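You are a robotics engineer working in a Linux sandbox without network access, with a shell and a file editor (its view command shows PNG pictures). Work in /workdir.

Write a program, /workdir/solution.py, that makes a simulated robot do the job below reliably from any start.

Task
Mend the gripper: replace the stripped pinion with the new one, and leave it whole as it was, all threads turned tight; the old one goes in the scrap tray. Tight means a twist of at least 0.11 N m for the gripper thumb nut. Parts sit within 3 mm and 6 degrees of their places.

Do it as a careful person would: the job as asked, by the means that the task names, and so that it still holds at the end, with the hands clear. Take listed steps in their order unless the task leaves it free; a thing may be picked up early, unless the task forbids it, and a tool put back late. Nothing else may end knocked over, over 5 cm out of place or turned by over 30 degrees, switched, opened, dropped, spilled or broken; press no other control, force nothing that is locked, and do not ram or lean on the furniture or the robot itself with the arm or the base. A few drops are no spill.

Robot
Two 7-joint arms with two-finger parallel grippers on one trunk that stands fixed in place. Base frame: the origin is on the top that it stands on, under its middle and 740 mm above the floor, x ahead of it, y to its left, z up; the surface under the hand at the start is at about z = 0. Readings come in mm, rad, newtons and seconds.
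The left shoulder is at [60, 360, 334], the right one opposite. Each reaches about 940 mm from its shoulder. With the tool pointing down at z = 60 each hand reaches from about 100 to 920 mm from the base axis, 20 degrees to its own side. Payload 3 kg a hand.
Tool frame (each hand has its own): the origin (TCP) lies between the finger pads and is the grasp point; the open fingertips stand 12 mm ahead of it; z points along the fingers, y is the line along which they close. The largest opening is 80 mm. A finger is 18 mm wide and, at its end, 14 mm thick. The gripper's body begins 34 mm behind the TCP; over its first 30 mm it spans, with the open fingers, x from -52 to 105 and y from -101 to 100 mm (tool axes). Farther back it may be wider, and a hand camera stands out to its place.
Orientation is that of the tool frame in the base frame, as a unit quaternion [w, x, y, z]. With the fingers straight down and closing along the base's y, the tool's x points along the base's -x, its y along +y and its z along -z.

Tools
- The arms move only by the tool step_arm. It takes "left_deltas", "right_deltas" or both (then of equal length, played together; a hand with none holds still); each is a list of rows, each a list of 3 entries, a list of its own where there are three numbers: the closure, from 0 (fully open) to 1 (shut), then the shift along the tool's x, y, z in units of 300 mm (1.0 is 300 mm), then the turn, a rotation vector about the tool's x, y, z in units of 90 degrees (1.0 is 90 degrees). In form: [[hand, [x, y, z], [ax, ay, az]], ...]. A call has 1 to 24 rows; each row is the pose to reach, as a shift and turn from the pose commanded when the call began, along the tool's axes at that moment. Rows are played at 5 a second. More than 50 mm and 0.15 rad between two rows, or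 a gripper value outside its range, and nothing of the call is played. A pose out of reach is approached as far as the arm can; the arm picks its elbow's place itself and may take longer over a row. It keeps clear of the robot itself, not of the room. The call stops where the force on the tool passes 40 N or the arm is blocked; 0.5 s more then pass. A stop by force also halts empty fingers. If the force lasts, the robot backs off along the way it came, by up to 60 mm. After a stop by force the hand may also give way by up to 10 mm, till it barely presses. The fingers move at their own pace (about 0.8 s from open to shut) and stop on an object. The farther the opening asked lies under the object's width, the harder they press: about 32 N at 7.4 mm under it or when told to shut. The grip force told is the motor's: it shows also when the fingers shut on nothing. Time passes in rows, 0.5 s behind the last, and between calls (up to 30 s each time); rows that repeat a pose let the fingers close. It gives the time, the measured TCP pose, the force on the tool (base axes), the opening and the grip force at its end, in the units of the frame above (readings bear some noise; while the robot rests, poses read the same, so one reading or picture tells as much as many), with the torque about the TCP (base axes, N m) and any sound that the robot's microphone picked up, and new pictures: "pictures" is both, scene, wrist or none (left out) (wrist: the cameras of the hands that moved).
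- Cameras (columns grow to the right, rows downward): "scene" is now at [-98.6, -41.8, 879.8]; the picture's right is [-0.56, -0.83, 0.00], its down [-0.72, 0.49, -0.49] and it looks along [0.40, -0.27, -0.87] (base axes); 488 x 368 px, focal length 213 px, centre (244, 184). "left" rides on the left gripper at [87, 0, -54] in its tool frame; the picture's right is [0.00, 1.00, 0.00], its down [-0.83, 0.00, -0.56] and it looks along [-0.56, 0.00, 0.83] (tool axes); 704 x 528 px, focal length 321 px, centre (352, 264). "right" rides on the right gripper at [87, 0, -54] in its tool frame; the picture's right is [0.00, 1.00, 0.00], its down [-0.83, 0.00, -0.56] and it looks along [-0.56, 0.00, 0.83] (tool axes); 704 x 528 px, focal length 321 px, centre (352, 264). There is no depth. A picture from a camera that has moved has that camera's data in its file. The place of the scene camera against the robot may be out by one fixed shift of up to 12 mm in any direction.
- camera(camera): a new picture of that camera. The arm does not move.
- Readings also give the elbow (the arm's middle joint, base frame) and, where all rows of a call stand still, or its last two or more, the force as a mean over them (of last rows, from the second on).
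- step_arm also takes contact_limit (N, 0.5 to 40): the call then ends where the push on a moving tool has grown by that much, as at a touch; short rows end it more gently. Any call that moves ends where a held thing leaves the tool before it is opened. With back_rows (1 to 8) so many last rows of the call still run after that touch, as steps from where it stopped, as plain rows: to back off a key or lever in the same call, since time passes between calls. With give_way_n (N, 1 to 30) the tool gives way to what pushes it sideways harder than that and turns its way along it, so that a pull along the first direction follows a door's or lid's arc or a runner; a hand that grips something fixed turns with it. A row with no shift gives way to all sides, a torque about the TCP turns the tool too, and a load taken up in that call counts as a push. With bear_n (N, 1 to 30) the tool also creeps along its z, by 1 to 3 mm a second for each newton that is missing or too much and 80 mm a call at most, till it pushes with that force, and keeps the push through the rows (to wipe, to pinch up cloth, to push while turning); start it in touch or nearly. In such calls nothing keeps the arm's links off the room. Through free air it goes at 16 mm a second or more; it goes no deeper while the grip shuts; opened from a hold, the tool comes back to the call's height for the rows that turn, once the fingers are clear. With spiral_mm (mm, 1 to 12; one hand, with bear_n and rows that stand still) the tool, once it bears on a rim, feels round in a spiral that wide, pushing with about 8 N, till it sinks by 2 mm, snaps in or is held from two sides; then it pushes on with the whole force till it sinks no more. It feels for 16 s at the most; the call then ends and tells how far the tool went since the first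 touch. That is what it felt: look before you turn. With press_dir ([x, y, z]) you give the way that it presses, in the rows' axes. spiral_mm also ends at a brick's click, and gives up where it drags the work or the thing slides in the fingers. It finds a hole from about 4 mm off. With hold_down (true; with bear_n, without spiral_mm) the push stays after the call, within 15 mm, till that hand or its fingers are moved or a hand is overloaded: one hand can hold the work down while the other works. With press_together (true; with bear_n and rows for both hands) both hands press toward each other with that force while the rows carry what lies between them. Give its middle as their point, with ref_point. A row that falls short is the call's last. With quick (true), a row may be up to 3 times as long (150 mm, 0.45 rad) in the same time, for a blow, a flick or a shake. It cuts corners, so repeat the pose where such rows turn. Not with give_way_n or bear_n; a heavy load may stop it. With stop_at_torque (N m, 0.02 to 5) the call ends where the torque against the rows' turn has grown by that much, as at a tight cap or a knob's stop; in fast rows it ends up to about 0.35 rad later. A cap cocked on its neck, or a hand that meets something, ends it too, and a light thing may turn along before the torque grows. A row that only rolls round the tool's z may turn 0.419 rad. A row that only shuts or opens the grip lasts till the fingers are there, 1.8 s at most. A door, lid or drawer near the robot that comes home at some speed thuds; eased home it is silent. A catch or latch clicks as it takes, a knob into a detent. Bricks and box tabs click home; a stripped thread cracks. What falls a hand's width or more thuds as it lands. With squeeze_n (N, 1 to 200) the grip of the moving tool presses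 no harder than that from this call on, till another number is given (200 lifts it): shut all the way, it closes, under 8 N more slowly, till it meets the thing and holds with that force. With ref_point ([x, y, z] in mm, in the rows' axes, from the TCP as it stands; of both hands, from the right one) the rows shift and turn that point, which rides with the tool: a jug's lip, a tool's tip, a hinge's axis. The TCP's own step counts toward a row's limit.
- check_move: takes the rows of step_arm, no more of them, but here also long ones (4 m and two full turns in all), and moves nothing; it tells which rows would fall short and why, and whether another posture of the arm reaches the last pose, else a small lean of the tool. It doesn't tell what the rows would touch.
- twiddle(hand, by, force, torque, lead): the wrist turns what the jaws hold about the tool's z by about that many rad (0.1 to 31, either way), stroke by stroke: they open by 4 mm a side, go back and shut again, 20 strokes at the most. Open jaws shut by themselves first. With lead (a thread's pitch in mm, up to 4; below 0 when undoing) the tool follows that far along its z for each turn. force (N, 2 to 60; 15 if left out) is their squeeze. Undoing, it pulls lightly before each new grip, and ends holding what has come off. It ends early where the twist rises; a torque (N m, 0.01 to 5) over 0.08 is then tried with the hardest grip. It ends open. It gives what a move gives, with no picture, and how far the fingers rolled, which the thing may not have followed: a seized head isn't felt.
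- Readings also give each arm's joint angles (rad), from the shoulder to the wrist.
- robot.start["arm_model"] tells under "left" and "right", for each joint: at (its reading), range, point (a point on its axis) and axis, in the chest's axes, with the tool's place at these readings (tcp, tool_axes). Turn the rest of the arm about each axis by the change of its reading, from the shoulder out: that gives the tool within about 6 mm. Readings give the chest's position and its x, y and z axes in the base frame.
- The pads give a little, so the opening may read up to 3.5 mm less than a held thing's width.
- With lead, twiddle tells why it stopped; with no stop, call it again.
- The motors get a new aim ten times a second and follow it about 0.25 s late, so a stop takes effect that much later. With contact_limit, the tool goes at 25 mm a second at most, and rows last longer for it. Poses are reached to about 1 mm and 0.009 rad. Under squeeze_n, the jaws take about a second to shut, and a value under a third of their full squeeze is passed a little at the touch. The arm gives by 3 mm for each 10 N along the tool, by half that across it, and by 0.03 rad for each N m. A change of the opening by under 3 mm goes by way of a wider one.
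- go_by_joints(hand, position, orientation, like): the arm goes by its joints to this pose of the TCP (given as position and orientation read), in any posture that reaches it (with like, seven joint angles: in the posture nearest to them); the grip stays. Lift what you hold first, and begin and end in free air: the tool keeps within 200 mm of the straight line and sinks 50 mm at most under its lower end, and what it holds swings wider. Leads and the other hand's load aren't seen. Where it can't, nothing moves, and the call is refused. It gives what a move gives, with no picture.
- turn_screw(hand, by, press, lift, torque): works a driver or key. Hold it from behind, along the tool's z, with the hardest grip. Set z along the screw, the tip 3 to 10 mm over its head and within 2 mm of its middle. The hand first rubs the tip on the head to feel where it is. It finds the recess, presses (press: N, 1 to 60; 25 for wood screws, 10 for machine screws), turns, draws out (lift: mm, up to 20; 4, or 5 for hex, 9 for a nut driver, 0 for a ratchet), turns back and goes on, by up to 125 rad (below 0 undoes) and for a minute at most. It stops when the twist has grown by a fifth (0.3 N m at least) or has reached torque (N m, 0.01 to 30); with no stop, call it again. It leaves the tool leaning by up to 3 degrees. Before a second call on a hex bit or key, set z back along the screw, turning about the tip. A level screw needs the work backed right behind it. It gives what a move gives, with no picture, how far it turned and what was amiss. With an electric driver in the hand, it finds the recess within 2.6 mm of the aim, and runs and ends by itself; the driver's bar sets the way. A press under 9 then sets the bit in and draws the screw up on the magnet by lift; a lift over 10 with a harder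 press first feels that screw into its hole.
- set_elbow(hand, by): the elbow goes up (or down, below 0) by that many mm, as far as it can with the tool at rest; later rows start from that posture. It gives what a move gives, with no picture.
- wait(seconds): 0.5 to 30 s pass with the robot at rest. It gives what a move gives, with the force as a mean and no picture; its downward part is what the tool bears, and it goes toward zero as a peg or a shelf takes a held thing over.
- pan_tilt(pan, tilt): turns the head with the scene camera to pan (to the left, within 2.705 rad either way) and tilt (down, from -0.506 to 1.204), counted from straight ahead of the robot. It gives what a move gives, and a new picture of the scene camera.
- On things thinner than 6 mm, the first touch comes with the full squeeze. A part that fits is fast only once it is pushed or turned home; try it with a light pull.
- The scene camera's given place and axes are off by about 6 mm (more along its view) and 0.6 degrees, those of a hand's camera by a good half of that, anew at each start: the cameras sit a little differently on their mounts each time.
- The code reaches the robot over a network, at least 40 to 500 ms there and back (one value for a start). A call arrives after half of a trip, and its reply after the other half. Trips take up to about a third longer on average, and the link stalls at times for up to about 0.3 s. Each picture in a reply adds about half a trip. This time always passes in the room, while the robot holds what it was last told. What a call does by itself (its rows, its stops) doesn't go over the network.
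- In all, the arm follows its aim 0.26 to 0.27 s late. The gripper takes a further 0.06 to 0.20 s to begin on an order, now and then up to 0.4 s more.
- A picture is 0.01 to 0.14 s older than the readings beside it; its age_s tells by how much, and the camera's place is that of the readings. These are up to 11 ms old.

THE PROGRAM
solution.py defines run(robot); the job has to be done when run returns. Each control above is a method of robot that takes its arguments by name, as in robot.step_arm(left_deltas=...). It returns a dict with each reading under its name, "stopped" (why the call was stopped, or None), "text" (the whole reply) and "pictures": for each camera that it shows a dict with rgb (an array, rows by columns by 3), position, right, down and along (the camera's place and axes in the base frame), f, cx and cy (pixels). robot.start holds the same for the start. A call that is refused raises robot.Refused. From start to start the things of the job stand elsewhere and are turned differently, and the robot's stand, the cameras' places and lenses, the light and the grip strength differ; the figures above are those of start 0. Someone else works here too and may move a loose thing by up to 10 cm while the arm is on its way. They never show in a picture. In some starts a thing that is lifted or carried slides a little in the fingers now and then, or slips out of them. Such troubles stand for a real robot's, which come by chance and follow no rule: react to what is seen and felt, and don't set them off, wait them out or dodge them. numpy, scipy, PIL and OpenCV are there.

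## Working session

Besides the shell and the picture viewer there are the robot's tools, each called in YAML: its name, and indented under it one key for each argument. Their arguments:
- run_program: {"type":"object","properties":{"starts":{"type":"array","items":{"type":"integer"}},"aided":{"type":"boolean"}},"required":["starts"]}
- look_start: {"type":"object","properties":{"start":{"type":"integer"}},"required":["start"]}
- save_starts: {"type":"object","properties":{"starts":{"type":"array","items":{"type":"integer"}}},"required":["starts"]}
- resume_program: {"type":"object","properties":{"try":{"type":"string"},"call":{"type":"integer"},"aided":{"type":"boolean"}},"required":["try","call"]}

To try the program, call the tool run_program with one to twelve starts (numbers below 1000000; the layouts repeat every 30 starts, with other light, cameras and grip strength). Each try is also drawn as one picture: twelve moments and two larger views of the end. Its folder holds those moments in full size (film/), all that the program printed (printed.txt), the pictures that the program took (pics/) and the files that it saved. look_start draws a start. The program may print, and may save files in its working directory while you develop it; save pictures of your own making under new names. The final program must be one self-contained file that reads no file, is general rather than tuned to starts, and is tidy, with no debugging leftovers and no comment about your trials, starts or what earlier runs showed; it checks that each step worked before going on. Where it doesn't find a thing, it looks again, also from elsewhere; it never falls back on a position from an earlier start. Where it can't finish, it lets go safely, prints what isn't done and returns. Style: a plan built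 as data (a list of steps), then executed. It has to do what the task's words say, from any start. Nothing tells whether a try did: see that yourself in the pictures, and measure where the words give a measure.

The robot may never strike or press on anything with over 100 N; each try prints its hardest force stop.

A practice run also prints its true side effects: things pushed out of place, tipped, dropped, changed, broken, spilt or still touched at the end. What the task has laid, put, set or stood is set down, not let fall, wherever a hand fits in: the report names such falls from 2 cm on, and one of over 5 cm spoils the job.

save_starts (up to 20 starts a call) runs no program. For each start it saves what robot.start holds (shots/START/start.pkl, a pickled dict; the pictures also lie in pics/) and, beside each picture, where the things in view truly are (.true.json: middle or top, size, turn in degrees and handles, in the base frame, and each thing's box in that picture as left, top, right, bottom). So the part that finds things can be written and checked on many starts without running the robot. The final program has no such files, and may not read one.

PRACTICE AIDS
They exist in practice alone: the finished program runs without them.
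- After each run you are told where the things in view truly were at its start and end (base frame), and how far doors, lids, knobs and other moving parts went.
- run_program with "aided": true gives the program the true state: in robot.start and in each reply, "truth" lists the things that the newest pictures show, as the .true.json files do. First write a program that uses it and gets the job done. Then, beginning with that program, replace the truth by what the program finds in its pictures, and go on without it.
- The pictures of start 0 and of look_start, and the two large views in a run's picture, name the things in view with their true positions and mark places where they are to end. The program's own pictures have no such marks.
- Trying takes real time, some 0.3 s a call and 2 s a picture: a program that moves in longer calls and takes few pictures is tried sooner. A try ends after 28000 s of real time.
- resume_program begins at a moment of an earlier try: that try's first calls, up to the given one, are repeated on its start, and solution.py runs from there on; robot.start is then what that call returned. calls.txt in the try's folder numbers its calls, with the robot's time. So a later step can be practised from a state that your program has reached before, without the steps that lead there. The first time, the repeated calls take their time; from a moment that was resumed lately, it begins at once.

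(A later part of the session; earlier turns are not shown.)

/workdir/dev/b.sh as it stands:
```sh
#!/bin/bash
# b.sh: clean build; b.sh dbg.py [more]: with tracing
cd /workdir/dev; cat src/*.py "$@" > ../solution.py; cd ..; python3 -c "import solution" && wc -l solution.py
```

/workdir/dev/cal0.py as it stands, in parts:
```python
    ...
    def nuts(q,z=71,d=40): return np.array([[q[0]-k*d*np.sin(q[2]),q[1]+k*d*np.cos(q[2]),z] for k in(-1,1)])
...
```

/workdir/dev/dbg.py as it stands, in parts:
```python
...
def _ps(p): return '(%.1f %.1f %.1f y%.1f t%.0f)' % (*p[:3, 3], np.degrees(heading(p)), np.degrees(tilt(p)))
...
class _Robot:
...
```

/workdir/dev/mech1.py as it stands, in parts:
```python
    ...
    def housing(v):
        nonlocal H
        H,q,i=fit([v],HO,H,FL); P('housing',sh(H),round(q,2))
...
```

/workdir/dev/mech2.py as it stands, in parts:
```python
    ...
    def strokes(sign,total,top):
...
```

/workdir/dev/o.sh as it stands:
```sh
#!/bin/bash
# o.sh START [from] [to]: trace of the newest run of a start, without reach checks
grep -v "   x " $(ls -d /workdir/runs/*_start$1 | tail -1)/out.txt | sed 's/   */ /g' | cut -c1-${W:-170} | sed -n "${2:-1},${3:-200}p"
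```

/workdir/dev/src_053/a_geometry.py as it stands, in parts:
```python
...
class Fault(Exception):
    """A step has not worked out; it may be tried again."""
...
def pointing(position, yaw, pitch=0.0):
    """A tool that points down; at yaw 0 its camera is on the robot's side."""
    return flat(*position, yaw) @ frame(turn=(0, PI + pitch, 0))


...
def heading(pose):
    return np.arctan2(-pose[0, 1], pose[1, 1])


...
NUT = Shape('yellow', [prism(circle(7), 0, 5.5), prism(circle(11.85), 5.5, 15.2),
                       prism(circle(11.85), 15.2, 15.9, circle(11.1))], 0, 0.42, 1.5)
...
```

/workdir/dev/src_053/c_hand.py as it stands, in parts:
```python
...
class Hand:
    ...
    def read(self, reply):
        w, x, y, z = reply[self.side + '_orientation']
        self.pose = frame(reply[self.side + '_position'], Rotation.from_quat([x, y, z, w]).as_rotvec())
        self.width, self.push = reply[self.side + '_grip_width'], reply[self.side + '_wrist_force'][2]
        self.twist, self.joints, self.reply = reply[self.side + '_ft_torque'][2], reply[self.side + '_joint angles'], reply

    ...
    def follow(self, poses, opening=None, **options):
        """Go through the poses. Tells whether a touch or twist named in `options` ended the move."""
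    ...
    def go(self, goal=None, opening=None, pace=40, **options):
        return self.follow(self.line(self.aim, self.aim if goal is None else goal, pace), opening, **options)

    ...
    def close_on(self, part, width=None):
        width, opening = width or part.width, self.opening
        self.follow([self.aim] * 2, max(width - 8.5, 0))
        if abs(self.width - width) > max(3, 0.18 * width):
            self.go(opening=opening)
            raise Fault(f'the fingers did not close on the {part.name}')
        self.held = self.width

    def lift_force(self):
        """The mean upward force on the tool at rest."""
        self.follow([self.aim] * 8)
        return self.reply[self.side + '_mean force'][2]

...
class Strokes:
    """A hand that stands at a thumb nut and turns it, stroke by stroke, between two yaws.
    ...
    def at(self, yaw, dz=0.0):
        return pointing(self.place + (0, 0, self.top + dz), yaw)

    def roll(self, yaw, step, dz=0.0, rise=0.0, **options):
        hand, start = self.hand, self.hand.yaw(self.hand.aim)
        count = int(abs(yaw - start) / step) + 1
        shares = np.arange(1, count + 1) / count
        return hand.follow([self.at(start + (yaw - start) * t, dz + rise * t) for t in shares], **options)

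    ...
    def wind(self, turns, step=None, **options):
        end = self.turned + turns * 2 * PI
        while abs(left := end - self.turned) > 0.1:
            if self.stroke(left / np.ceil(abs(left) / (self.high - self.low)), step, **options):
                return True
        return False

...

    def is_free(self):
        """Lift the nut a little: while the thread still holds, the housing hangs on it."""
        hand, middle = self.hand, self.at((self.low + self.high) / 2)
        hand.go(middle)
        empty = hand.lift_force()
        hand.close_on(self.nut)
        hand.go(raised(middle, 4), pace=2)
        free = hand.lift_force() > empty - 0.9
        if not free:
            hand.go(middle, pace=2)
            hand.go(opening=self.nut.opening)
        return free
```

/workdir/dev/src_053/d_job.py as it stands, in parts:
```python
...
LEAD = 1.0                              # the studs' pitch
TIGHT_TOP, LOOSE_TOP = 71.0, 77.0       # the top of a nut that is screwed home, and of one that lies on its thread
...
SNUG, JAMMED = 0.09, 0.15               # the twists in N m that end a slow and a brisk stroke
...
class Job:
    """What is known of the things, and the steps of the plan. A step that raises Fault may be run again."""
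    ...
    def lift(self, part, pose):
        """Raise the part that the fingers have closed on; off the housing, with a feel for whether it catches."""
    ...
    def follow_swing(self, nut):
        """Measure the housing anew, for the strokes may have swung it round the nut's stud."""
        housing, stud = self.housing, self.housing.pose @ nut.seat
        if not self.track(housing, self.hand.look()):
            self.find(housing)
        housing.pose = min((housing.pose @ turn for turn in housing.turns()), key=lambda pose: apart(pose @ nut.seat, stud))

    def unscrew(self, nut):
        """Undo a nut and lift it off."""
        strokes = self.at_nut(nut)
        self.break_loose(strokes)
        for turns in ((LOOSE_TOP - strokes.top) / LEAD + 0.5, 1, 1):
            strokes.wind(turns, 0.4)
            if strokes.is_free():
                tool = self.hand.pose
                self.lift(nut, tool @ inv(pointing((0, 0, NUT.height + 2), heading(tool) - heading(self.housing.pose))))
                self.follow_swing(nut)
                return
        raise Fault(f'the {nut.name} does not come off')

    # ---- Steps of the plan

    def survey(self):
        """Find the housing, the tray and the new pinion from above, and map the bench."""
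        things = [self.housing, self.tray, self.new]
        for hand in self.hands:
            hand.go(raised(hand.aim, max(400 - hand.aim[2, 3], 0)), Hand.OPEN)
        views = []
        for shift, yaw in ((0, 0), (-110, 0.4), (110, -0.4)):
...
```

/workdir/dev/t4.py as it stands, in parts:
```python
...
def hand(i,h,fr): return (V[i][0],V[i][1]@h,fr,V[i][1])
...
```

resume_program:
  try: "054_start1679"
  call: 293
  aided: true

```text
start 1679: the program ran to its end; ended at 462 s after 27 calls; force stops 0; side effects: grip nut1 is still touched; picture: runs/056_start1679/film.png
truly, at the start (base frame, mm): gripper housing middle [177.0, -110.0, 33.0], turned -87.0 degrees; gripper jaw middle [170.0, -124.0, 65.0], turned -87.0 degrees; gripper jaw middle [185.0, -96.0, 65.0], turned 93.0 degrees; pinion middle [168.0, 152.0, 12.0], turned 56.0 degrees; bearing bridge middle [177.0, -110.0, 51.0], turned -87.0 degrees; gripper thumb nut middle [138.0, -112.0, 63.0], turned -87.0 degrees; gripper thumb nut middle [217.0, -108.0, 63.0], turned -87.0 degrees; grip scrap tray top [310.0, -110.0, 4.0], turned 65.0 degrees; gripper leaflet middle [501.0, -96.0, 133.0], turned -93.0 degrees; scrap tray middle [310.0, -110.0, 12.0], turned 65.0 degrees; pinion board middle [276.0, 178.0, 7.0], turned -112.0 degrees
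truly, at the end (base frame, mm): gripper housing middle [202.0, -125.0, 33.0], turned -23.0 degrees; gripper jaw middle [211.0, -137.0, 65.0], turned -24.0 degrees; gripper jaw middle [193.0, -112.0, 65.0], turned 156.0 degrees; pinion middle [168.0, 152.0, 12.0], turned 56.0 degrees; bearing bridge middle [202.0, -125.0, 51.0], turned -24.0 degrees; gripper thumb nut middle [251.0, 45.0, 8.0], turned 79.0 degrees; gripper thumb nut middle [218.0, -87.0, 75.0], turned -17.0 degrees; stripped pinion middle [202.0, -125.0, 48.0], turned -23.0 degrees; scrap tray middle [336.0, -87.0, 12.0], turned 56.0 degrees; gripper leaflet middle [501.0, -96.0, 133.0], turned -93.0 degrees
[216.2 -88.2  78.6]
start (216.2 -88.2 78.6 y-72.4 t179) tw -0.02 F [0.1, 0.0, 0.2] [('housing', [178.0, -102.0, 33.0], -75.0, 0), ('umb nut', [217.0, -91.0, 69.0], -59.0, 0)]
pressed (217.0 -88.7 80.1 y106.7 t180) tw 0.02 F [0.0, 6.5, 18.0] [('housing', [179.0, -101.0, 33.0], -75.0, 0), ('umb nut', [251.0, 45.0, 8.0], 79.0, 0), ('umb nut', [217.0, -90.0, 69.0], -109.0, 0)]
    0.01 16.7
  roll (216.6 -90.0 78.1 y129.4 t180) tw -0.04 F [-0.2, -0.3, 14.6] [('housing', [180.0, -106.0, 33.0], -68.0, 0), ('umb nut', [251.0, 45.0, 8.0], 79.0, 0), ('umb nut', [217.0, -91.0, 69.0], -97.0, 0)]
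    -0.11 13.5
  roll (216.9 -89.3 77.7 y152.5 t180) tw -0.1 F [0.0, 0.9, 14.2] [('housing', [189.0, -118.0, 33.0], -46.0, 0), ('umb nut', [251.0, 45.0, 8.0], 79.0, 0), ('umb nut', [218.0, -90.0, 69.0], -75.0, 0)]
    -0.19 12.4
  roll (217.7 -88.7 77.5 y175.4 t180) tw -0.14 F [-1.6, -1.5, 11.3] [('housing', [202.0, -125.0, 33.0], -24.0, 0), ('umb nut', [251.0, 45.0, 8.0], 79.0, 0), ('umb nut', [219.0, -89.0, 69.0], -53.0, 0)]
unpressed (216.8 -87.6 78.8 y175.5 t180) tw -0.09 F [-0.8, -0.3, -0.2] [('housing', [202.0, -124.0, 34.0], -23.0, 1), ('umb nut', [251.0, 45.0, 8.0], 79.0, 0), ('umb nut', [218.0, -88.0, 70.0], -52.0, 1)]
lift 0.09
lifted (216.2 -87.5 83.6 y175.6 t180) tw -0.01 F [0.6, 0.0, -0.3] [('housing', [202.0, -125.0, 33.0], -23.0, 0), ('umb nut', [251.0, 45.0, 8.0], 79.0, 0), ('umb nut', [218.0, -88.0, 75.0], -51.0, 1)]
lift -0.12
  roll up (216.3 -87.6 83.6 y-173.0 t180) tw 0.01 F [0.1, 0.3, 0.3] [('housing', [202.0, -125.0, 33.0], -23.0, 0), ('umb nut', [251.0, 45.0, 8.0], 79.0, 0), ('umb nut', [218.0, -87.0, 75.0], -40.0, 2)]
lift 1.21
  roll up (215.5 -87.4 83.4 y-161.6 t179) tw -0.01 F [0.6, -0.5, 1.1] [('housing', [202.0, -125.0, 33.0], -23.0, 0), ('umb nut', [251.0, 45.0, 8.0], 79.0, 0), ('umb nut', [217.0, -87.0, 75.0], -29.0, 2)]
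lift -0.07
  roll up (216.5 -88.0 83.6 y-150.2 t180) tw 0.01 F [0.0, 0.6, -0.1] [('housing', [202.0, -125.0, 33.0], -23.0, 0), ('umb nut', [251.0, 45.0, 8.0], 79.0, 0), ('umb nut', [218.0, -87.0, 75.0], -17.0, 1)]
```

```bash
cd /workdir/dev; python3 - <<'EOF'
p='src/c_hand.py'; s=open(p).read()
old='''    def is_free(self):
'''
new='''    def run_off(self):
        """Run the nut up: briskly at first, and slowly where its thread ends. Tells whether it has come free.

        At the thread's end it may jam under the press, and would then drag the housing round.
        """
        self.wind(max((LOOSE_TOP - self.top) / LEAD - 0.6, 0), 0.4)
        for turns in (1.1, 0.5, 0.5, 1, 1):
            self.wind(turns, 0.12, stop_at_torque=SNUG)
            if self.is_free():
                return True
        return False

    def is_free(self):
'''
assert s.count(old)==1; open(p,'w').write(s.replace(old,new))
p='src/d_job.py'; s=open(p).read()
old=s[s.index("        for turns in ((LOOSE_TOP - strokes.top) / LEAD + 0.5, 1, 1):"):s.index("    # ---- Steps of the plan")]
new='''        if not strokes.run_off():
            raise Fault(f'the {nut.name} does not come off')
        tool = self.hand.pose
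        self.lift(nut, tool @ inv(pointing((0, 0, NUT.height + 2), heading(tool) - heading(self.housing.pose))))
        self.follow_swing(nut)

'''
open(p,'w').write(s.replace(old,new))
EOF
diff -r src src_053
cat > probe.py <<'EOF'


def run(robot):
    robot = _Robot(robot)
    job = Job(robot); hand = job.hand = job.hands[0]; nut = job.nuts[1]
    hand.opening = 31
    def show(tag):
        hand.follow([hand.aim], pictures='wrist')
        print(tag, _ps(hand.pose), [(t['name'][-7:], t.get('centre'), t['yaw'], t.get('tilt')) for t in hand.reply['truth'] if 'hous' in t['name'] or 'nut' in t['name']])
    s = Strokes(hand, nut, 77.0, -4.4 - 0.02, -1.2 - 0.02); s.depth = 7
    show('start')
    print('free', s.run_off(), s.turned)
    show('end')
EOF
./b.sh dbg.py probe.py
```

```text
diff -r src/c_hand.py src_053/c_hand.py
279,290d278
<     def run_off(self):
<         """Run the nut up: briskly at first, and slowly where its thread ends. Tells whether it has come free.
< 
<         At the thread's end it may jam under the press, and would then drag the housing round.
<         """
<         self.wind(max((LOOSE_TOP - self.top) / LEAD - 0.6, 0), 0.4)
<         for turns in (1.1, 0.5, 0.5, 1, 1):
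<             self.wind(turns, 0.12, stop_at_torque=SNUG)
<             if self.is_free():
<                 return True
<         return False
< 
diff -r src/d_job.py src_053/d_job.py
804,808c804,811
<         if not strokes.run_off():
<             raise Fault(f'the {nut.name} does not come off')
<         tool = self.hand.pose
<         self.lift(nut, tool @ inv(pointing((0, 0, NUT.height + 2), heading(tool) - heading(self.housing.pose))))
<         self.follow_swing(nut)
---
>         for turns in ((LOOSE_TOP - strokes.top) / LEAD + 0.5, 1, 1):
>             strokes.wind(turns, 0.4)
>             if strokes.is_free():
>                 tool = self.hand.pose
>                 self.lift(nut, tool @ inv(pointing((0, 0, NUT.height + 2), heading(tool) - heading(self.housing.pose))))
>                 self.follow_swing(nut)
>                 return
>         raise Fault(f'the {nut.name} does not come off')
1981 solution.py
```

resume_program:
  try: "054_start1679"
  call: 293
  aided: true

```text
start 1679: the program ran to its end; ended at 533 s after 62 calls; force stops 0; side effects: none; picture: runs/057_start1679/film.png
truly, at the start (base frame, mm): gripper housing middle [177.0, -110.0, 33.0], turned -87.0 degrees; gripper jaw middle [170.0, -124.0, 65.0], turned -87.0 degrees; gripper jaw middle [185.0, -96.0, 65.0], turned 93.0 degrees; pinion middle [168.0, 152.0, 12.0], turned 56.0 degrees; bearing bridge middle [177.0, -110.0, 51.0], turned -87.0 degrees; gripper thumb nut middle [138.0, -112.0, 63.0], turned -87.0 degrees; gripper thumb nut middle [217.0, -108.0, 63.0], turned -87.0 degrees; grip scrap tray top [310.0, -110.0, 4.0], turned 65.0 degrees; gripper leaflet middle [501.0, -96.0, 133.0], turned -93.0 degrees; scrap tray middle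 [310.0, -110.0, 12.0], turned 65.0 degrees; pinion board middle [276.0, 178.0, 7.0], turned -112.0 degrees
truly, at the end (base frame, mm): gripper housing middle [183.0, -110.0, 33.0], turned -56.0 degrees; gripper jaw middle [184.0, -125.0, 65.0], turned -56.0 degrees; gripper jaw middle [183.0, -95.0, 65.0], turned 123.0 degrees; pinion middle [168.0, 152.0, 12.0], turned 56.0 degrees; bearing bridge middle [183.0, -110.0, 51.0], turned -56.0 degrees; gripper thumb nut middle [251.0, 45.0, 8.0], turned 79.0 degrees; gripper thumb nut middle [217.0, -88.0, 69.0], turned -105.0 degrees; stripped pinion middle [183.0, -110.0, 48.0], turned -57.0 degrees; grip scrap tray top [314.0, -107.0, 4.0], turned 64.0 degrees; scrap tray middle [314.0, -107.0, 12.0], turned 64.0 degrees; gripper leaflet middle [501.0, -96.0, 133.0], turned -93.0 degrees; pinion board middle [276.0, 178.0, 7.0], turned -112.0 degrees
start (216.2 -88.2 78.6 y-72.4 t179) [('housing', [178.0, -102.0, 33.0], -75.0, 0), ('umb nut', [217.0, -91.0, 69.0], -59.0, 0)]
free False 0.7563907383560227
end (216.1 -88.0 79.3 y-161.8 t180) [('housing', [183.0, -110.0, 33.0], -56.0, 0), ('umb nut', [251.0, 45.0, 8.0], 79.0, 0), ('umb nut', [217.0, -88.0, 69.0], -105.0, 0)]
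```

```bash
cd /workdir/dev; W=220 ./o.sh 1679
```

```text
 0.0 c0 span -4.4..-1.2 top 77.0 z 78.6
 431.2 c4 ! {'stop_at_torque': 0.09} row 3 (left hand): the torque grew by the amount as [216.4, -89.3, 79.3] yaw 2.39 F [0.7, 0.5, 1.3] w 22.7
 438.1 c8 Fz -0.03 z 78.4
 443.5 c11 Fz -3.85 z 81.1
 446.4 c13 is_free -> False depth 7
 451.1 c16 ! {'stop_at_torque': 0.09} row 3 (left hand): the torque grew by the amount as [216.4, -89.4, 79.1] yaw 2.07 F [-0.7, 0.5, 0.3] w 22.5
 458.9 c20 Fz 0.04 z 79.1
 463.9 c23 Fz -3.67 z 81.5
 466.7 c25 is_free -> False depth 7
 471.6 c28 ! {'stop_at_torque': 0.09} row 4 (left hand): the torque grew by the amount as [217.3, -89.9, 76.8] yaw 2.13 F [0.6, 0.6, 1.1] w 22.9
 480.5 c32 Fz 0.12 z 78.9
 485.5 c35 Fz -3.37 z 82.2
 488.6 c37 is_free -> False depth 7
 493.2 c40 ! {'stop_at_torque': 0.09} row 3 (left hand): the torque grew by the amount as [216.6, -89.5, 78.0] yaw 2.02 F [-0.5, -0.6, 0.8] w 22.8
 502.4 c44 Fz 0.05 z 79.7
 507.5 c47 Fz -3.15 z 82.8
 510.6 c49 is_free -> False depth 7
 515.2 c52 ! {'stop_at_torque': 0.09} row 3 (left hand): the torque grew by the amount as [217.1, -88.5, 78.6] yaw 2.02 F [0.6, -0.9, -0.4] w 22.9
 524.5 c56 Fz -0.09 z 79.3
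 529.7 c59 Fz -3.45 z 82.2
 532.3 c61 is_free -> False depth 7
```

```bash
cd /workdir/dev; python3 - <<'EOF'
p='src/c_hand.py'; s=open(p).read()
s=s[:s.index("    def is_free(self):")]+'''    def is_free(self):
        """Lift the nut a little and turn it on a little: while the thread still holds, the housing hangs on it."""
        hand, start, end = self.hand, *((self.low + self.high + turn) / 2 for turn in (-0.3, 0.3))
        hand.go(self.at(start))
        empty = hand.lift_force()
        hand.close_on(self.nut)
        hand.go(self.at(start, 4), pace=2)
        self.roll(end, 0.06, 4)
        free = hand.lift_force() > empty - 0.9
        if not free:
            hand.go(self.at(end), pace=2)
            hand.go(opening=self.nut.opening)
        return free
'''
open(p,'w').write(s)
EOF
./b.sh dbg.py probe.py
```

```text
1982 solution.py
```

resume_program:
  try: "054_start1679"
  call: 293
  aided: true

```text
start 1679: the program ran to its end; ended at 446 s after 13 calls; force stops 0; side effects: grip nut1 is still touched; picture: runs/058_start1679/film.png
truly, at the start (base frame, mm): gripper housing middle [177.0, -110.0, 33.0], turned -87.0 degrees; gripper jaw middle [170.0, -124.0, 65.0], turned -87.0 degrees; gripper jaw middle [185.0, -96.0, 65.0], turned 93.0 degrees; pinion middle [168.0, 152.0, 12.0], turned 56.0 degrees; bearing bridge middle [177.0, -110.0, 51.0], turned -87.0 degrees; gripper thumb nut middle [138.0, -112.0, 63.0], turned -87.0 degrees; gripper thumb nut middle [217.0, -108.0, 63.0], turned -87.0 degrees; grip scrap tray top [310.0, -110.0, 4.0], turned 65.0 degrees; gripper leaflet middle [501.0, -96.0, 133.0], turned -93.0 degrees; scrap tray middle [310.0, -110.0, 12.0], turned 65.0 degrees; pinion board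 middle [276.0, 178.0, 7.0], turned -112.0 degrees
truly, at the end (base frame, mm): gripper housing middle [180.0, -102.0, 33.0], turned -67.0 degrees; gripper jaw middle [177.0, -118.0, 65.0], turned -68.0 degrees; gripper jaw middle [181.0, -87.0, 65.0], turned 112.0 degrees; pinion middle [168.0, 152.0, 12.0], turned 56.0 degrees; bearing bridge middle [179.0, -103.0, 51.0], turned -67.0 degrees; gripper thumb nut middle [251.0, 45.0, 8.0], turned 79.0 degrees; gripper thumb nut middle [217.0, -87.0, 72.0], turned -101.0 degrees; stripped pinion middle [180.0, -103.0, 48.0], turned -67.0 degrees; grip scrap tray top [310.0, -110.0, 4.0], turned 65.0 degrees; scrap tray middle [310.0, -110.0, 12.0], turned 65.0 degrees; gripper leaflet middle [501.0, -96.0, 133.0], turned -93.0 degrees; pinion board middle [276.0, 178.0, 7.0], turned -112.0 degrees
start (216.2 -88.2 78.6 y-72.4 t179) [('housing', [178.0, -102.0, 33.0], -75.0, 0), ('umb nut', [217.0, -91.0, 69.0], -59.0, 0)]
free True 0.08119074819934236
end (216.0 -87.8 82.5 y-153.2 t180) [('housing', [180.0, -102.0, 33.0], -67.0, 0), ('umb nut', [251.0, 45.0, 8.0], 79.0, 0), ('umb nut', [217.0, -87.0, 72.0], -101.0, 2)]
```

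```bash
cd /workdir/dev; W=220 ./o.sh 1679
```

```text
 0.0 c0 span -4.4..-1.2 top 77.0 z 78.6
 431.2 c4 ! {'stop_at_torque': 0.09} row 3 (left hand): the torque grew by the amount as [216.4, -89.3, 79.3] yaw 2.39 F [0.7, 0.5, 1.3] w 22.7
 437.9 c8 Fz -0.03 z 78.5
 444.9 c12 Fz -0.03 z 82.5
 444.9 c12 is_free -> True depth 7
```

```bash
cd /workdir/dev; cat > cut2.py <<'EOF'


_make_plan3 = make_plan
def make_plan(job):
    plan = _make_plan3(job)
    return plan[:[t for t, *_ in plan].index('take off the second thumb nut') + 1]
EOF
./b.sh dbg.py cut2.py
```

```text
1975 solution.py
```

run_program:
  starts: [1679,1625,33,1271,1296,1523]
  aided: true

```text
start 1679: the program ran to its end; ended at 507 s after 325 calls; force stops 0; side effects: none; picture: runs/059_start1679/film.png
truly, at the start (base frame, mm): gripper housing middle [177.0, -110.0, 33.0], turned -87.0 degrees; gripper jaw middle [170.0, -124.0, 65.0], turned -87.0 degrees; gripper jaw middle [185.0, -96.0, 65.0], turned 93.0 degrees; pinion middle [168.0, 152.0, 12.0], turned 56.0 degrees; bearing bridge middle [177.0, -110.0, 51.0], turned -87.0 degrees; gripper thumb nut middle [138.0, -112.0, 63.0], turned -87.0 degrees; gripper thumb nut middle [217.0, -108.0, 63.0], turned -87.0 degrees; grip scrap tray top [310.0, -110.0, 4.0], turned 65.0 degrees; gripper leaflet middle [501.0, -96.0, 133.0], turned -93.0 degrees; scrap tray middle [310.0, -110.0, 12.0], turned 65.0 degrees; pinion board middle [276.0, 178.0, 7.0], turned -112.0 degrees
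truly, at the end (base frame, mm): gripper housing middle [181.0, -97.0, 33.0], turned -68.0 degrees; gripper jaw middle [179.0, -112.0, 65.0], turned -68.0 degrees; gripper jaw middle [183.0, -83.0, 65.0], turned 111.0 degrees; pinion middle [168.0, 152.0, 12.0], turned 56.0 degrees; bearing bridge middle [181.0, -97.0, 51.0], turned -68.0 degrees; gripper thumb nut middle [249.0, 45.0, 8.0], turned 69.0 degrees; gripper thumb nut middle [326.0, 45.0, 8.0], turned -129.0 degrees; grip scrap tray top [310.0, -110.0, 4.0], turned 65.0 degrees; pinion board middle [276.0, 178.0, 7.0], turned -112.0 degrees; scrap tray middle [310.0, -110.0, 12.0], turned 65.0 degrees; gripper leaflet middle [501.0, -96.0, 133.0], turned -93.0 degrees
The gripper is mended, and the stripped pinion is in the scrap tray.

start 1625: the program ran to its end; ended at 559 s after 313 calls; force stops 1, the hardest at 40 N; side effects: none; picture: runs/059_start1625/film.png
truly, at the start (base frame, mm): gripper housing middle [281.0, 36.0, 33.0], turned -87.0 degrees; gripper jaw middle [274.0, 22.0, 65.0], turned -87.0 degrees; gripper jaw middle [288.0, 50.0, 65.0], turned 93.0 degrees; pinion middle [451.0, 9.0, 12.0], turned 89.0 degrees; bearing bridge middle [281.0, 36.0, 51.0], turned -87.0 degrees; grip scrap tray top [295.0, -174.0, 4.0], turned -60.0 degrees; gripper leaflet middle [599.0, 38.0, 133.0], turned -92.0 degrees; pinion board middle [407.0, 287.0, 7.0], turned -103.0 degrees; scrap tray middle [295.0, -174.0, 12.0], turned -60.0 degrees
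truly, at the end (base frame, mm): gripper housing middle [286.0, 26.0, 33.0], turned -62.0 degrees; gripper jaw middle [284.0, 12.0, 65.0], turned -62.0 degrees; gripper jaw middle [286.0, 40.0, 65.0], turned 118.0 degrees; pinion middle [451.0, 9.0, 12.0], turned 89.0 degrees; bearing bridge middle [286.0, 26.0, 51.0], turned -61.0 degrees; gripper thumb nut middle [354.0, 166.0, 8.0], turned 170.0 degrees; gripper thumb nut middle [430.0, 106.0, 8.0], turned -96.0 degrees; stripped pinion middle [285.0, 26.0, 48.0], turned -69.0 degrees; grip scrap tray top [295.0, -174.0, 4.0], turned -60.0 degrees; gripper leaflet middle [599.0, 38.0, 133.0], turned -92.0 degrees; pinion board middle [407.0, 287.0, 7.0], turned -103.0 degrees; scrap tray middle [295.0, -174.0, 12.0], turned -60.0 degrees
The gripper is mended, and the stripped pinion is in the scrap tray.

start 33: the program ran to its end; ended at 441 s after 300 calls; force stops 0; side effects: none; picture: runs/059_start33/film.png
truly, at the start (base frame, mm): gripper housing middle [317.0, 46.0, 33.0], turned -77.0 degrees; gripper jaw middle [312.0, 31.0, 65.0], turned -77.0 degrees; gripper jaw middle [322.0, 61.0, 65.0], turned 103.0 degrees; pinion middle [313.0, 392.0, 12.0], turned 135.0 degrees; bearing bridge middle [317.0, 46.0, 51.0], turned -77.0 degrees; gripper thumb nut middle [278.0, 37.0, 63.0], turned -77.0 degrees; grip scrap tray top [389.0, -225.0, 4.0], turned -95.0 degrees; gripper leaflet middle [591.0, 64.0, 133.0], turned -83.0 degrees; scrap tray middle [389.0, -225.0, 12.0], turned -95.0 degrees; pinion board middle [370.0, 282.0, 7.0], turned -94.0 degrees
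truly, at the end (base frame, mm): gripper housing middle [319.0, 40.0, 33.0], turned -54.0 degrees; gripper jaw middle [318.0, 28.0, 65.0], turned -54.0 degrees; gripper jaw middle [319.0, 53.0, 65.0], turned 125.0 degrees; pinion middle [313.0, 392.0, 12.0], turned 135.0 degrees; bearing bridge middle [319.0, 40.0, 51.0], turned -54.0 degrees; gripper thumb nut middle [221.0, -60.0, 8.0], turned 56.0 degrees; gripper thumb nut middle [309.0, -122.0, 8.0], turned 143.0 degrees; stripped pinion middle [319.0, 40.0, 48.0], turned -69.0 degrees; grip scrap tray top [389.0, -225.0, 4.0], turned -95.0 degrees; scrap tray middle [389.0, -225.0, 12.0], turned -95.0 degrees; gripper leaflet middle [591.0, 64.0, 133.0], turned -83.0 degrees; pinion board middle [370.0, 282.0, 7.0], turned -94.0 degrees
The gripper is mended, and the stripped pinion is in the scrap tray.

start 1271: the program ran to its end; ended at 425 s after 312 calls; force stops 0; side effects: none; picture: runs/059_start1271/film.png
truly, at the start (base frame, mm): gripper housing middle [322.0, -161.0, 33.0], turned -144.0 degrees; gripper jaw middle [307.0, -162.0, 65.0], turned -144.0 degrees; gripper jaw middle [338.0, -159.0, 65.0], turned 36.0 degrees; bearing bridge middle [322.0, -161.0, 51.0], turned -144.0 degrees; grip scrap tray top [323.0, -404.0, 4.0], turned -61.0 degrees; scrap tray middle [323.0, -404.0, 12.0], turned -61.0 degrees; gripper leaflet middle [550.0, -230.0, 133.0], turned -90.0 degrees
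truly, at the end (base frame, mm): gripper housing middle [320.0, -162.0, 33.0], turned -131.0 degrees; gripper jaw middle [305.0, -168.0, 65.0], turned -132.0 degrees; gripper jaw middle [334.0, -159.0, 65.0], turned 49.0 degrees; pinion middle [261.0, 44.0, 17.0], turned -114.0 degrees; bearing bridge middle [320.0, -163.0, 51.0], turned -132.0 degrees; gripper thumb nut middle [220.0, -59.0, 8.0], turned 75.0 degrees; gripper thumb nut middle [339.0, -15.0, 8.0], turned 19.0 degrees; stripped pinion middle [320.0, -163.0, 48.0], turned -134.0 degrees; grip scrap tray top [323.0, -404.0, 4.0], turned -61.0 degrees; pinion board middle [306.0, 85.0, 7.0], turned -74.0 degrees; gripper leaflet middle [550.0, -230.0, 133.0], turned -90.0 degrees; scrap tray middle [323.0, -404.0, 12.0], turned -61.0 degrees
The gripper is mended, and the stripped pinion is in the scrap tray.

start 1296: the program ran to its end; ended at 483 s after 306 calls; force stops 0; side effects: none; picture: runs/059_start1296/film.png
truly, at the start (base frame, mm): gripper housing middle [248.0, 20.0, 33.0], turned -105.0 degrees; gripper jaw middle [237.0, 9.0, 65.0], turned -105.0 degrees; gripper jaw middle [260.0, 31.0, 65.0], turned 75.0 degrees; pinion middle [374.0, 96.0, 12.0], turned -120.0 degrees; bearing bridge middle [248.0, 20.0, 51.0], turned -105.0 degrees; gripper thumb nut middle [210.0, 30.0, 63.0], turned -105.0 degrees; grip scrap tray top [331.0, -148.0, 4.0], turned 80.0 degrees; gripper leaflet middle [605.0, -72.0, 133.0], turned -82.0 degrees; scrap tray middle [331.0, -148.0, 12.0], turned 80.0 degrees; pinion board middle [363.0, 233.0, 7.0], turned -75.0 degrees
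truly, at the end (base frame, mm): gripper housing middle [251.0, 21.0, 33.0], turned -98.0 degrees; gripper jaw middle [241.0, 11.0, 65.0], turned -98.0 degrees; gripper jaw middle [260.0, 34.0, 65.0], turned 82.0 degrees; pinion middle [374.0, 96.0, 12.0], turned -120.0 degrees; bearing bridge middle [250.0, 21.0, 51.0], turned -98.0 degrees; gripper thumb nut middle [430.0, -31.0, 8.0], turned -66.0 degrees; gripper thumb nut middle [460.0, -209.0, 8.0], turned 33.0 degrees; stripped pinion middle [251.0, 21.0, 48.0], turned -101.0 degrees; grip scrap tray top [331.0, -148.0, 4.0], turned 80.0 degrees; scrap tray middle [331.0, -148.0, 12.0], turned 80.0 degrees; gripper leaflet middle [605.0, -72.0, 133.0], turned -82.0 degrees
The gripper is mended, and the stripped pinion is in the scrap tray.

start 1523: the program ran to its end; ended at 443 s after 304 calls; force stops 0; side effects: none; picture: runs/059_start1523/film.png
truly, at the start (base frame, mm): gripper housing middle [308.0, -100.0, 33.0], turned -56.0 degrees; gripper jaw middle [309.0, -116.0, 65.0], turned -56.0 degrees; gripper jaw middle [307.0, -85.0, 65.0], turned 124.0 degrees; pinion middle [231.0, 115.0, 12.0], turned 73.0 degrees; bearing bridge middle [308.0, -100.0, 51.0], turned -56.0 degrees; stripped pinion middle [308.0, -100.0, 48.0], turned -56.0 degrees; grip scrap tray top [286.0, -276.0, 4.0], turned -1.0 degrees; gripper leaflet middle [545.0, -212.0, 133.0], turned -84.0 degrees; scrap tray middle [286.0, -276.0, 12.0], turned -1.0 degrees; pinion board middle [311.0, 134.0, 7.0], turned -97.0 degrees
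truly, at the end (base frame, mm): gripper housing middle [311.0, -105.0, 33.0], turned -47.0 degrees; gripper jaw middle [315.0, -121.0, 65.0], turned -47.0 degrees; gripper jaw middle [308.0, -91.0, 65.0], turned 132.0 degrees; pinion middle [231.0, 115.0, 12.0], turned 73.0 degrees; bearing bridge middle [311.0, -105.0, 51.0], turned -48.0 degrees; gripper thumb nut middle [415.0, 60.0, 8.0], turned -152.0 degrees; grip scrap tray top [286.0, -276.0, 4.0], turned -1.0 degrees; pinion board middle [311.0, 134.0, 7.0], turned -97.0 degrees; gripper leaflet middle [545.0, -212.0, 133.0], turned -84.0 degrees; scrap tray middle [286.0, -276.0, 12.0], turned -1.0 degrees
The gripper is mended, and the stripped pinion is in the scrap tray.
```

```bash
cd /workdir/dev; ./b.sh; for s in 1679 1625 33 1271 1296 1523; do echo "== $s"; W=170 ./o.sh $s 1 400 | grep -E "unscrew|span|track gripper|stop_at|Fz|is_free|FAULT|give_in|lift " | awk '/unscrew/{on=1} on{print} /lift /{n=1;next} n&&/track gripper/{on=0;n=0}' | cut -c1-150; done
```

```text
1812 solution.py
== 1679
 87.9 c61 unscrew first thumb nut
 92.3 c65 track gripper housing . -> True q0.69 #15 (177.8 -89.2 0.0 y93.3 t0) err[-0.2 0.8 0. ] y0 T0 jaws[-14.4, 12.7]
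 106.5 c90 span -3.0..0.2 top 71.0 z 72.9
 118.5 c100 track gripper housing . -> True q0.54 #16 (177.3 -88.3 0.0 y93.2 t0) err[-0.7 0.7 0. ] y0 T0 jaws[-14.4, 12.8]
 270.3 c172 Fz 0.05 z 80.0
 277.7 c176 Fz -0.03 z 84.0
 277.7 c176 is_free -> True depth 7
 280.2 c178 lift first thumb nut (137.8 -91.0 66.1 y93.2 t0) -> None w22.9 hold[ 0. 0. 17.9] inhand0 lean0
 281.1 c179 track gripper housing . -> True q0.46 #17 (177.9 -87.1 0.0 y95.9 t0) err[-0.1 0.9 0. ] y-0 T0 jaws[-14.2, 11.3]
 299.8 c192 unscrew second thumb nut
 303.6 c196 track gripper housing . -> True q0.68 #21 (177.6 -88.0 0.0 y96.0 t0) err[-0.4 -0. -0. ] y0 T0 jaws[-13.3, 12.2]
 320.6 c225 span -4.4..-1.2 top 71.0 z 73.5
 330.7 c233 track gripper housing . -> True q0.57 #22 (178.7 -87.5 0.0 y96.3 t0) err[-0.3 0.5 -0. ] y0 T0 jaws[-13.8, 12.7]
 476.8 c307 Fz -0.08 z 79.0
 484.3 c311 Fz -0.07 z 82.5
 484.3 c311 is_free -> True depth 7
 486.8 c313 lift second thumb nut (218.8 -82.5 64.6 y96.3 t0) -> None w22.5 hold[-0. 0. 17.9] inhand0 lean0
 487.8 c314 track gripper housing . -> True q0.68 #23 (181.3 -97.0 0.0 y112.0 t0) err[ 0.3 0. -0. ] y0 T0 jaws[-13.1, 12.3]
== 1625
 68.8 c38 unscrew first thumb nut
 74.0 c42 track gripper housing . -> True q0.64 #13 (280.5 36.2 0.0 y93.3 t0) err[-0.5 0.2 0. ] y0 T0 jaws[-13.8, 13.4]
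 96.0 c71 span 1.1..4.3 top 71.0 z 72.2
 106.2 c78 track gripper housing . -> True q0.48 #14 (281.0 36.2 0.0 y93.4 t0) err[-0. 0.2 0. ] y0 T0 jaws[-13.8, 13.4]
 159.9 c103 give_in 1.20 -> None span 1.1..4.3 depth 5
 281.9 c158 Fz -0.05 z 78.0
 289.9 c162 Fz 0.07 z 81.9
 289.9 c162 is_free -> True depth 6
 292.8 c164 lift first thumb nut (240.5 34.9 64.0 y93.4 t0) -> None w23.3 hold[-0. 0. 17.9] inhand0 lean0
 293.9 c165 track gripper housing . -> True q0.62 #15 (280.2 40.2 0.0 y97.7 t0) err[-0.8 0.2 -0. ] y-0 T0 jaws[-12.2, 13.9]
 314.3 c178 unscrew second thumb nut
 319.0 c182 track gripper housing . -> True q0.66 #19 (279.6 39.9 0.0 y97.7 t0) err[-1.4 -0.1 -0. ] y-0 T0 jaws[-12.1, 14.1]
 339.8 c209 span 1.0..4.2 top 71.0 z 73.0
 354.9 c219 track gripper housing . -> True q0.58 #20 (279.7 39.5 0.0 y97.6 t0) err[-1.3 -0.5 -0. ] y1 T0 jaws[-11.7, 14.4]
 521.3 c291 Fz -0.04 z 79.1
 528.9 c295 Fz -0.15 z 83.3
 528.9 c295 is_free -> True depth 7
 531.7 c297 lift second thumb nut (319.8 44.9 65.4 y97.6 t0) -> None w22.8 hold[ 0. 0. 17.9] inhand0 lean0
 532.8 c298 track gripper housing . -> False q0.11 #21 (279.7 39.5 0.0 y97.6 t0) err[-6.3 13.5 -0. ] y-20 T0 jaws[-27.8, -0.4]
== 33
 59.5 c38 unscrew first thumb nut
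 63.9 c42 track gripper housing . -> True q0.59 #13 (316.6 46.1 0.0 y102.7 t0) err[-0.4 0.1 0. ] y-0 T0 jaws[-13.7, 13.4]
 78.6 c73 span 1.1..4.3 top 71.0 z 73.6
 89.4 c81 track gripper housing . -> True q0.57 #14 (316.7 46.6 0.0 y102.7 t0) err[-0.3 0.6 0. ] y-0 T0 jaws[-14.4, 12.9]
 233.2 c156 Fz 0.19 z 79.8
 239.7 c160 Fz 0.1 z 84.3
 239.7 c160 is_free -> True depth 7
 242.0 c162 lift first thumb nut (277.3 37.3 66.4 y102.7 t0) -> None w22.7 hold[ 0. 0. 17.9] inhand0 lean0
 242.8 c163 track gripper housing . -> True q0.59 #15 (314.3 51.0 0.0 y110.7 t0) err[-0.7 -0. 0. ] y-0 T0 jaws[-11.3, 11.8]
 258.4 c176 unscrew second thumb nut
 262.0 c180 track gripper housing . -> True q0.64 #19 (313.9 51.2 0.0 y110.7 t0) err[-1.1 0.2 0. ] y-0 T0 jaws[-11.7, 11.4]
 269.1 c202 span -0.6..2.6 top 71.0 z 73.0
 279.9 c212 track gripper housing . -> True q0.58 #20 (313.3 51.9 0.0 y111.6 t0) err[-0.7 -0.1 0. ] y-0 T0 jaws[-11.1, 11.8]
 418.6 c284 Fz -0.15 z 79.8
 425.3 c288 Fz -0.05 z 82.7
 425.3 c288 is_free -> True depth 7
 427.5 c290 lift second thumb nut (351.9 63.9 64.8 y111.6 t0) -> None w23.5 hold[-0. 0. 17.9] inhand0 lean0
 428.4 c291 track gripper housing . -> True q0.64 #21 (317.7 40.1 0.0 y125.8 t0) err[-1.3 0.1 0. ] y-0 T0 jaws[-10.0, 9.7]
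== 1271
 62.5 c46 unscrew first thumb nut
 66.3 c50 track gripper housing . -> True q0.70 #15 (322.2 -161.2 0.0 y36.1 t0) err[ 0.2 -0.2 -0. ] y0 T0 jaws[-12.7, 14.1]
 80.0 c81 span -2.9..0.3 top 71.0 z 72.7
 89.5 c90 track gripper housing . -> True q0.70 #16 (321.9 -160.1 0.0 y35.4 t0) err[-0.1 -0.1 -0. ] y-1 T0 jaws[-12.6, 13.8]
 225.5 c163 Fz -0.08 z 78.7
 231.6 c167 Fz -0.03 z 82.9
 231.6 c167 is_free -> True depth 7
 233.8 c169 lift first thumb nut (299.0 -128.6 65.0 y35.4 t0) -> None w22.7 hold[-0. 0. 17.9] inhand0 lean0
 234.6 c170 track gripper housing . -> True q0.70 #17 (324.6 -158.3 0.0 y41.2 t0) err[-0.4 -0.3 -0. ] y0 T0 jaws[-14.1, 12.4]
 248.9 c183 unscrew second thumb nut
 252.6 c187 track gripper housing . -> True q0.64 #21 (324.7 -158.1 0.0 y41.2 t0) err[-0.3 -0.1 -0. ] y0 T0 jaws[-14.3, 12.2]
 262.6 c214 span -2.7..0.5 top 71.0 z 72.3
 274.1 c224 track gripper housing . -> True q0.54 #22 (324.3 -159.1 0.0 y40.6 t0) err[-0.7 -0.1 -0. ] y-0 T0 jaws[-13.5, 13.9]
 403.7 c296 Fz -0.07 z 79.8
 410.1 c300 Fz -0.25 z 82.5
 410.1 c300 is_free -> True depth 7
 412.3 c302 lift second thumb nut (351.0 -190.0 64.6 y40.6 t0) -> None w22.6 hold[ 0. 0. 17.9] inhand0 lean0
 413.1 c303 track gripper housing . -> True q0.65 #23 (319.9 -162.5 0.0 y48.5 t0) err[-0.1 -0.5 -0. ] y-1 T0 jaws[-14.0, 12.0]
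== 1296
 63.5 c38 unscrew first thumb nut
 68.0 c42 track gripper housing . -> True q0.67 #13 (249.1 18.7 0.0 y74.9 t0) err[ 1.1 -1.3 -0. ] y-0 T0 jaws[-12.5, 14.7]
 85.7 c70 span 1.0..4.2 top 71.0 z 73.0
 94.9 c77 track gripper housing . -> True q0.47 #14 (249.7 20.0 0.0 y75.0 t0) err[ 0.7 -1. -0. ] y-0 T0 jaws[-12.9, 14.3]
 245.2 c153 Fz -0.07 z 80.0
 252.3 c157 Fz -0.23 z 83.0
 252.3 c157 is_free -> True depth 7
 255.0 c159 lift first thumb nut (211.2 30.8 65.1 y75.0 t0) -> None w23.0 hold[ 0. 0. 17.9] inhand0 lean0
 256.0 c160 track gripper housing . -> True q0.59 #15 (250.8 23.2 0.0 y80.2 t0) err[ 0.8 -0.8 -0. ] y0 T0 jaws[-11.9, 14.2]
 277.3 c174 unscrew second thumb nut
 282.1 c178 track gripper housing . -> True q0.62 #19 (250.5 23.3 0.0 y80.0 t0) err[ 0.5 -0.7 -0. ] y0 T0 jaws[-12.0, 14.2]
 300.4 c206 span -0.6..2.6 top 71.0 z 72.9
 311.5 c215 track gripper housing . -> True q0.56 #20 (251.1 22.0 0.0 y80.5 t0) err[ 1.1 -1. -0. ] y-1 T0 jaws[-11.5, 14.4]
 458.3 c290 Fz 0.27 z 78.5
 465.4 c294 Fz -0.19 z 82.8
 465.4 c294 is_free -> True depth 7
 468.0 c296 lift second thumb nut (290.1 15.6 64.9 y80.5 t0) -> None w23.2 hold[-0. -0. 17.9] inhand0 lean0
 469.0 c297 track gripper housing . -> True q0.68 #21 (251.1 20.5 0.0 y82.2 t0) err[ 0.1 -0.5 -0. ] y0 T0 jaws[-10.8, 14.6]
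== 1523
 61.4 c38 unscrew first thumb nut
 65.5 c42 track gripper housing . -> True q0.55 #13 (307.7 -100.6 0.0 y124.1 t0) err[-0.3 -0.6 -0. ] y0 T0 jaws[-13.5, 13.3]
 80.1 c69 span -2.7..0.5 top 71.0 z 72.7
 91.2 c78 track gripper housing . -> True q0.48 #14 (307.1 -100.2 0.0 y123.9 t0) err[-0.9 -0.2 -0. ] y-0 T0 jaws[-14.2, 12.6]
 221.9 c151 Fz -0.01 z 79.4
 228.6 c155 Fz -0.03 z 83.9
 228.6 c155 is_free -> True depth 7
 231.0 c157 lift first thumb nut (274.7 -122.5 66.0 y123.9 t0) -> None w22.6 hold[-0. -0. 17.9] inhand0 lean0
 231.9 c158 track gripper housing . -> True q0.57 #15 (307.6 -101.2 0.0 y123.7 t0) err[-0.4 -0.2 -0. ] y-0 T0 jaws[-13.9, 13.0]
 251.2 c171 unscrew second thumb nut
 255.0 c175 track gripper housing . -> True q0.69 #19 (307.5 -101.1 0.0 y123.5 t0) err[-0.5 -0.1 0. ] y-1 T0 jaws[-14.1, 12.8]
 271.9 c206 span -3.8..-0.6 top 71.0 z 72.1
 282.9 c216 track gripper housing . -> True q0.54 #20 (307.6 -99.4 0.0 y124.7 t0) err[-0.4 0.6 -0. ] y-0 T0 jaws[-14.5, 12.2]
 418.6 c288 Fz 0.06 z 78.6
 425.4 c292 Fz -0.12 z 82.5
 425.4 c292 is_free -> True depth 7
 427.8 c294 lift second thumb nut (340.7 -79.1 64.6 y124.6 t0) -> None w22.7 hold[ 0. 0. 17.9] inhand0 lean0
 428.7 c295 track gripper housing . -> True q0.70 #21 (311.1 -105.0 0.0 y132.3 t0) err[ 0.1 0. -0. ] y-1 T0 jaws[-14.5, 12.4]
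```

```bash
cd /workdir; for b in 049 053 059; do echo == $b; for d in runs/${b}_*; do echo $d $(stat -c %y $d/solution.py | cut -c12-19) $(stat -c %y $d/calls.txt | cut -c12-19) $(stat -c %w $d | cut -c12-19) $(tail -1 $d/calls.txt); done; done; cat dev/src/*.py | cmp - solution.py && echo clean; python3 -m pyflakes solution.py 2>&1 | head; awk 'length>130' solution.py | wc -l; cp -r dev/src dev/src_060
```

```text
== 049
runs/049_start1620 04:22:41 00:00:00 04:22:41 999 1165.8 s go_by_joints
runs/049_start1622 04:22:46 00:00:00 04:22:46 836 1175.3 s go_by_joints
runs/049_start1623 04:23:39 00:00:00 04:23:39 941 1104.4 s go_by_joints
runs/049_start1625 04:23:42 00:00:00 04:23:42 966 1480.3 s go_by_joints
runs/049_start1626 04:23:43 00:00:00 04:23:43 899 1027.8 s go_by_joints
runs/049_start1627 04:23:43 00:00:00 04:23:43 907 1049.7 s go_by_joints
runs/049_start1628 04:22:41 00:00:00 04:22:41 993 1410.5 s go_by_joints
runs/049_start1629 04:22:49 00:00:00 04:22:49 890 1427.2 s go_by_joints
runs/049_start1630 04:22:16 00:00:00 04:22:16 944 1258.1 s go_by_joints
runs/049_start1631 04:22:11 00:00:00 04:22:11 918 1487.3 s go_by_joints
runs/049_start1632 04:22:15 00:00:00 04:22:15 940 1204.2 s go_by_joints
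runs/049_start1633 04:22:11 00:00:00 04:22:11 975 1301.0 s go_by_joints
== 053
runs/053_start1651 05:36:08 00:00:00 05:36:08 1999 2080.9 s go_by_joints
runs/053_start1654 05:36:09 00:00:00 05:36:09 973 1509.8 s go_by_joints
runs/053_start1655 05:36:06 00:00:00 05:36:06 1096 1227.0 s go_by_joints
runs/053_start1664 05:36:34 00:00:00 05:36:33 1062 1576.3 s go_by_joints
runs/053_start1666 05:37:03 00:00:00 05:37:03 993 1142.2 s go_by_joints
runs/053_start1673 05:36:36 00:00:00 05:36:36 925 1168.3 s go_by_joints
runs/053_start1674 05:36:59 00:00:00 05:36:59 964 1267.2 s go_by_joints
runs/053_start1675 05:37:01 00:00:00 05:37:01 891 1091.2 s go_by_joints
runs/053_start1676 05:36:05 00:00:00 05:36:05 1090 1350.9 s go_by_joints
runs/053_start1677 05:37:04 00:00:00 05:37:04 1004 1389.9 s go_by_joints
runs/053_start1678 05:36:38 00:00:00 05:36:38 1075 1505.6 s go_by_joints
runs/053_start1679 05:36:33 00:00:00 05:36:33 1203 1607.4 s go_by_joints
== 059
runs/059_start1271 07:05:04 00:00:00 07:05:04 312 425.1 s step_arm
runs/059_start1296 07:04:13 00:00:00 07:04:13 306 482.7 s step_arm
runs/059_start1523 07:05:03 00:00:00 07:05:03 304 442.4 s step_arm
runs/059_start1625 07:04:12 00:00:00 07:04:12 313 558.8 s step_arm
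runs/059_start1679 07:04:16 00:00:00 07:04:16 325 506.7 s step_arm
runs/059_start33 07:04:15 00:00:00 07:04:15 300 441.1 s step_arm
clean
python3.13: No module named pyflakes
0
```

```bash
cd /workdir; for d in runs/03[8-9]_* runs/04[0-9]_* runs/05[0-3]_*; do tail -1 $d/calls.txt | awk -v d=$d '{print $2, $1, d}'; done | awk '$1>900' | sort -n > /tmp/dur; wc -l < /tmp/dur; tail -8 /tmp/dur
```

```text
82
1615.7 1025 runs/045_start1292
1616.1 1001 runs/040_start1243
1719.7 1243 runs/046_start1501
1785.6 1039 runs/038_start1212
1834.2 1300 runs/041_start1268
1837.7 1481 runs/038_start1214
2080.9 1999 runs/053_start1651
2408.2 1576 runs/044_start1273
```

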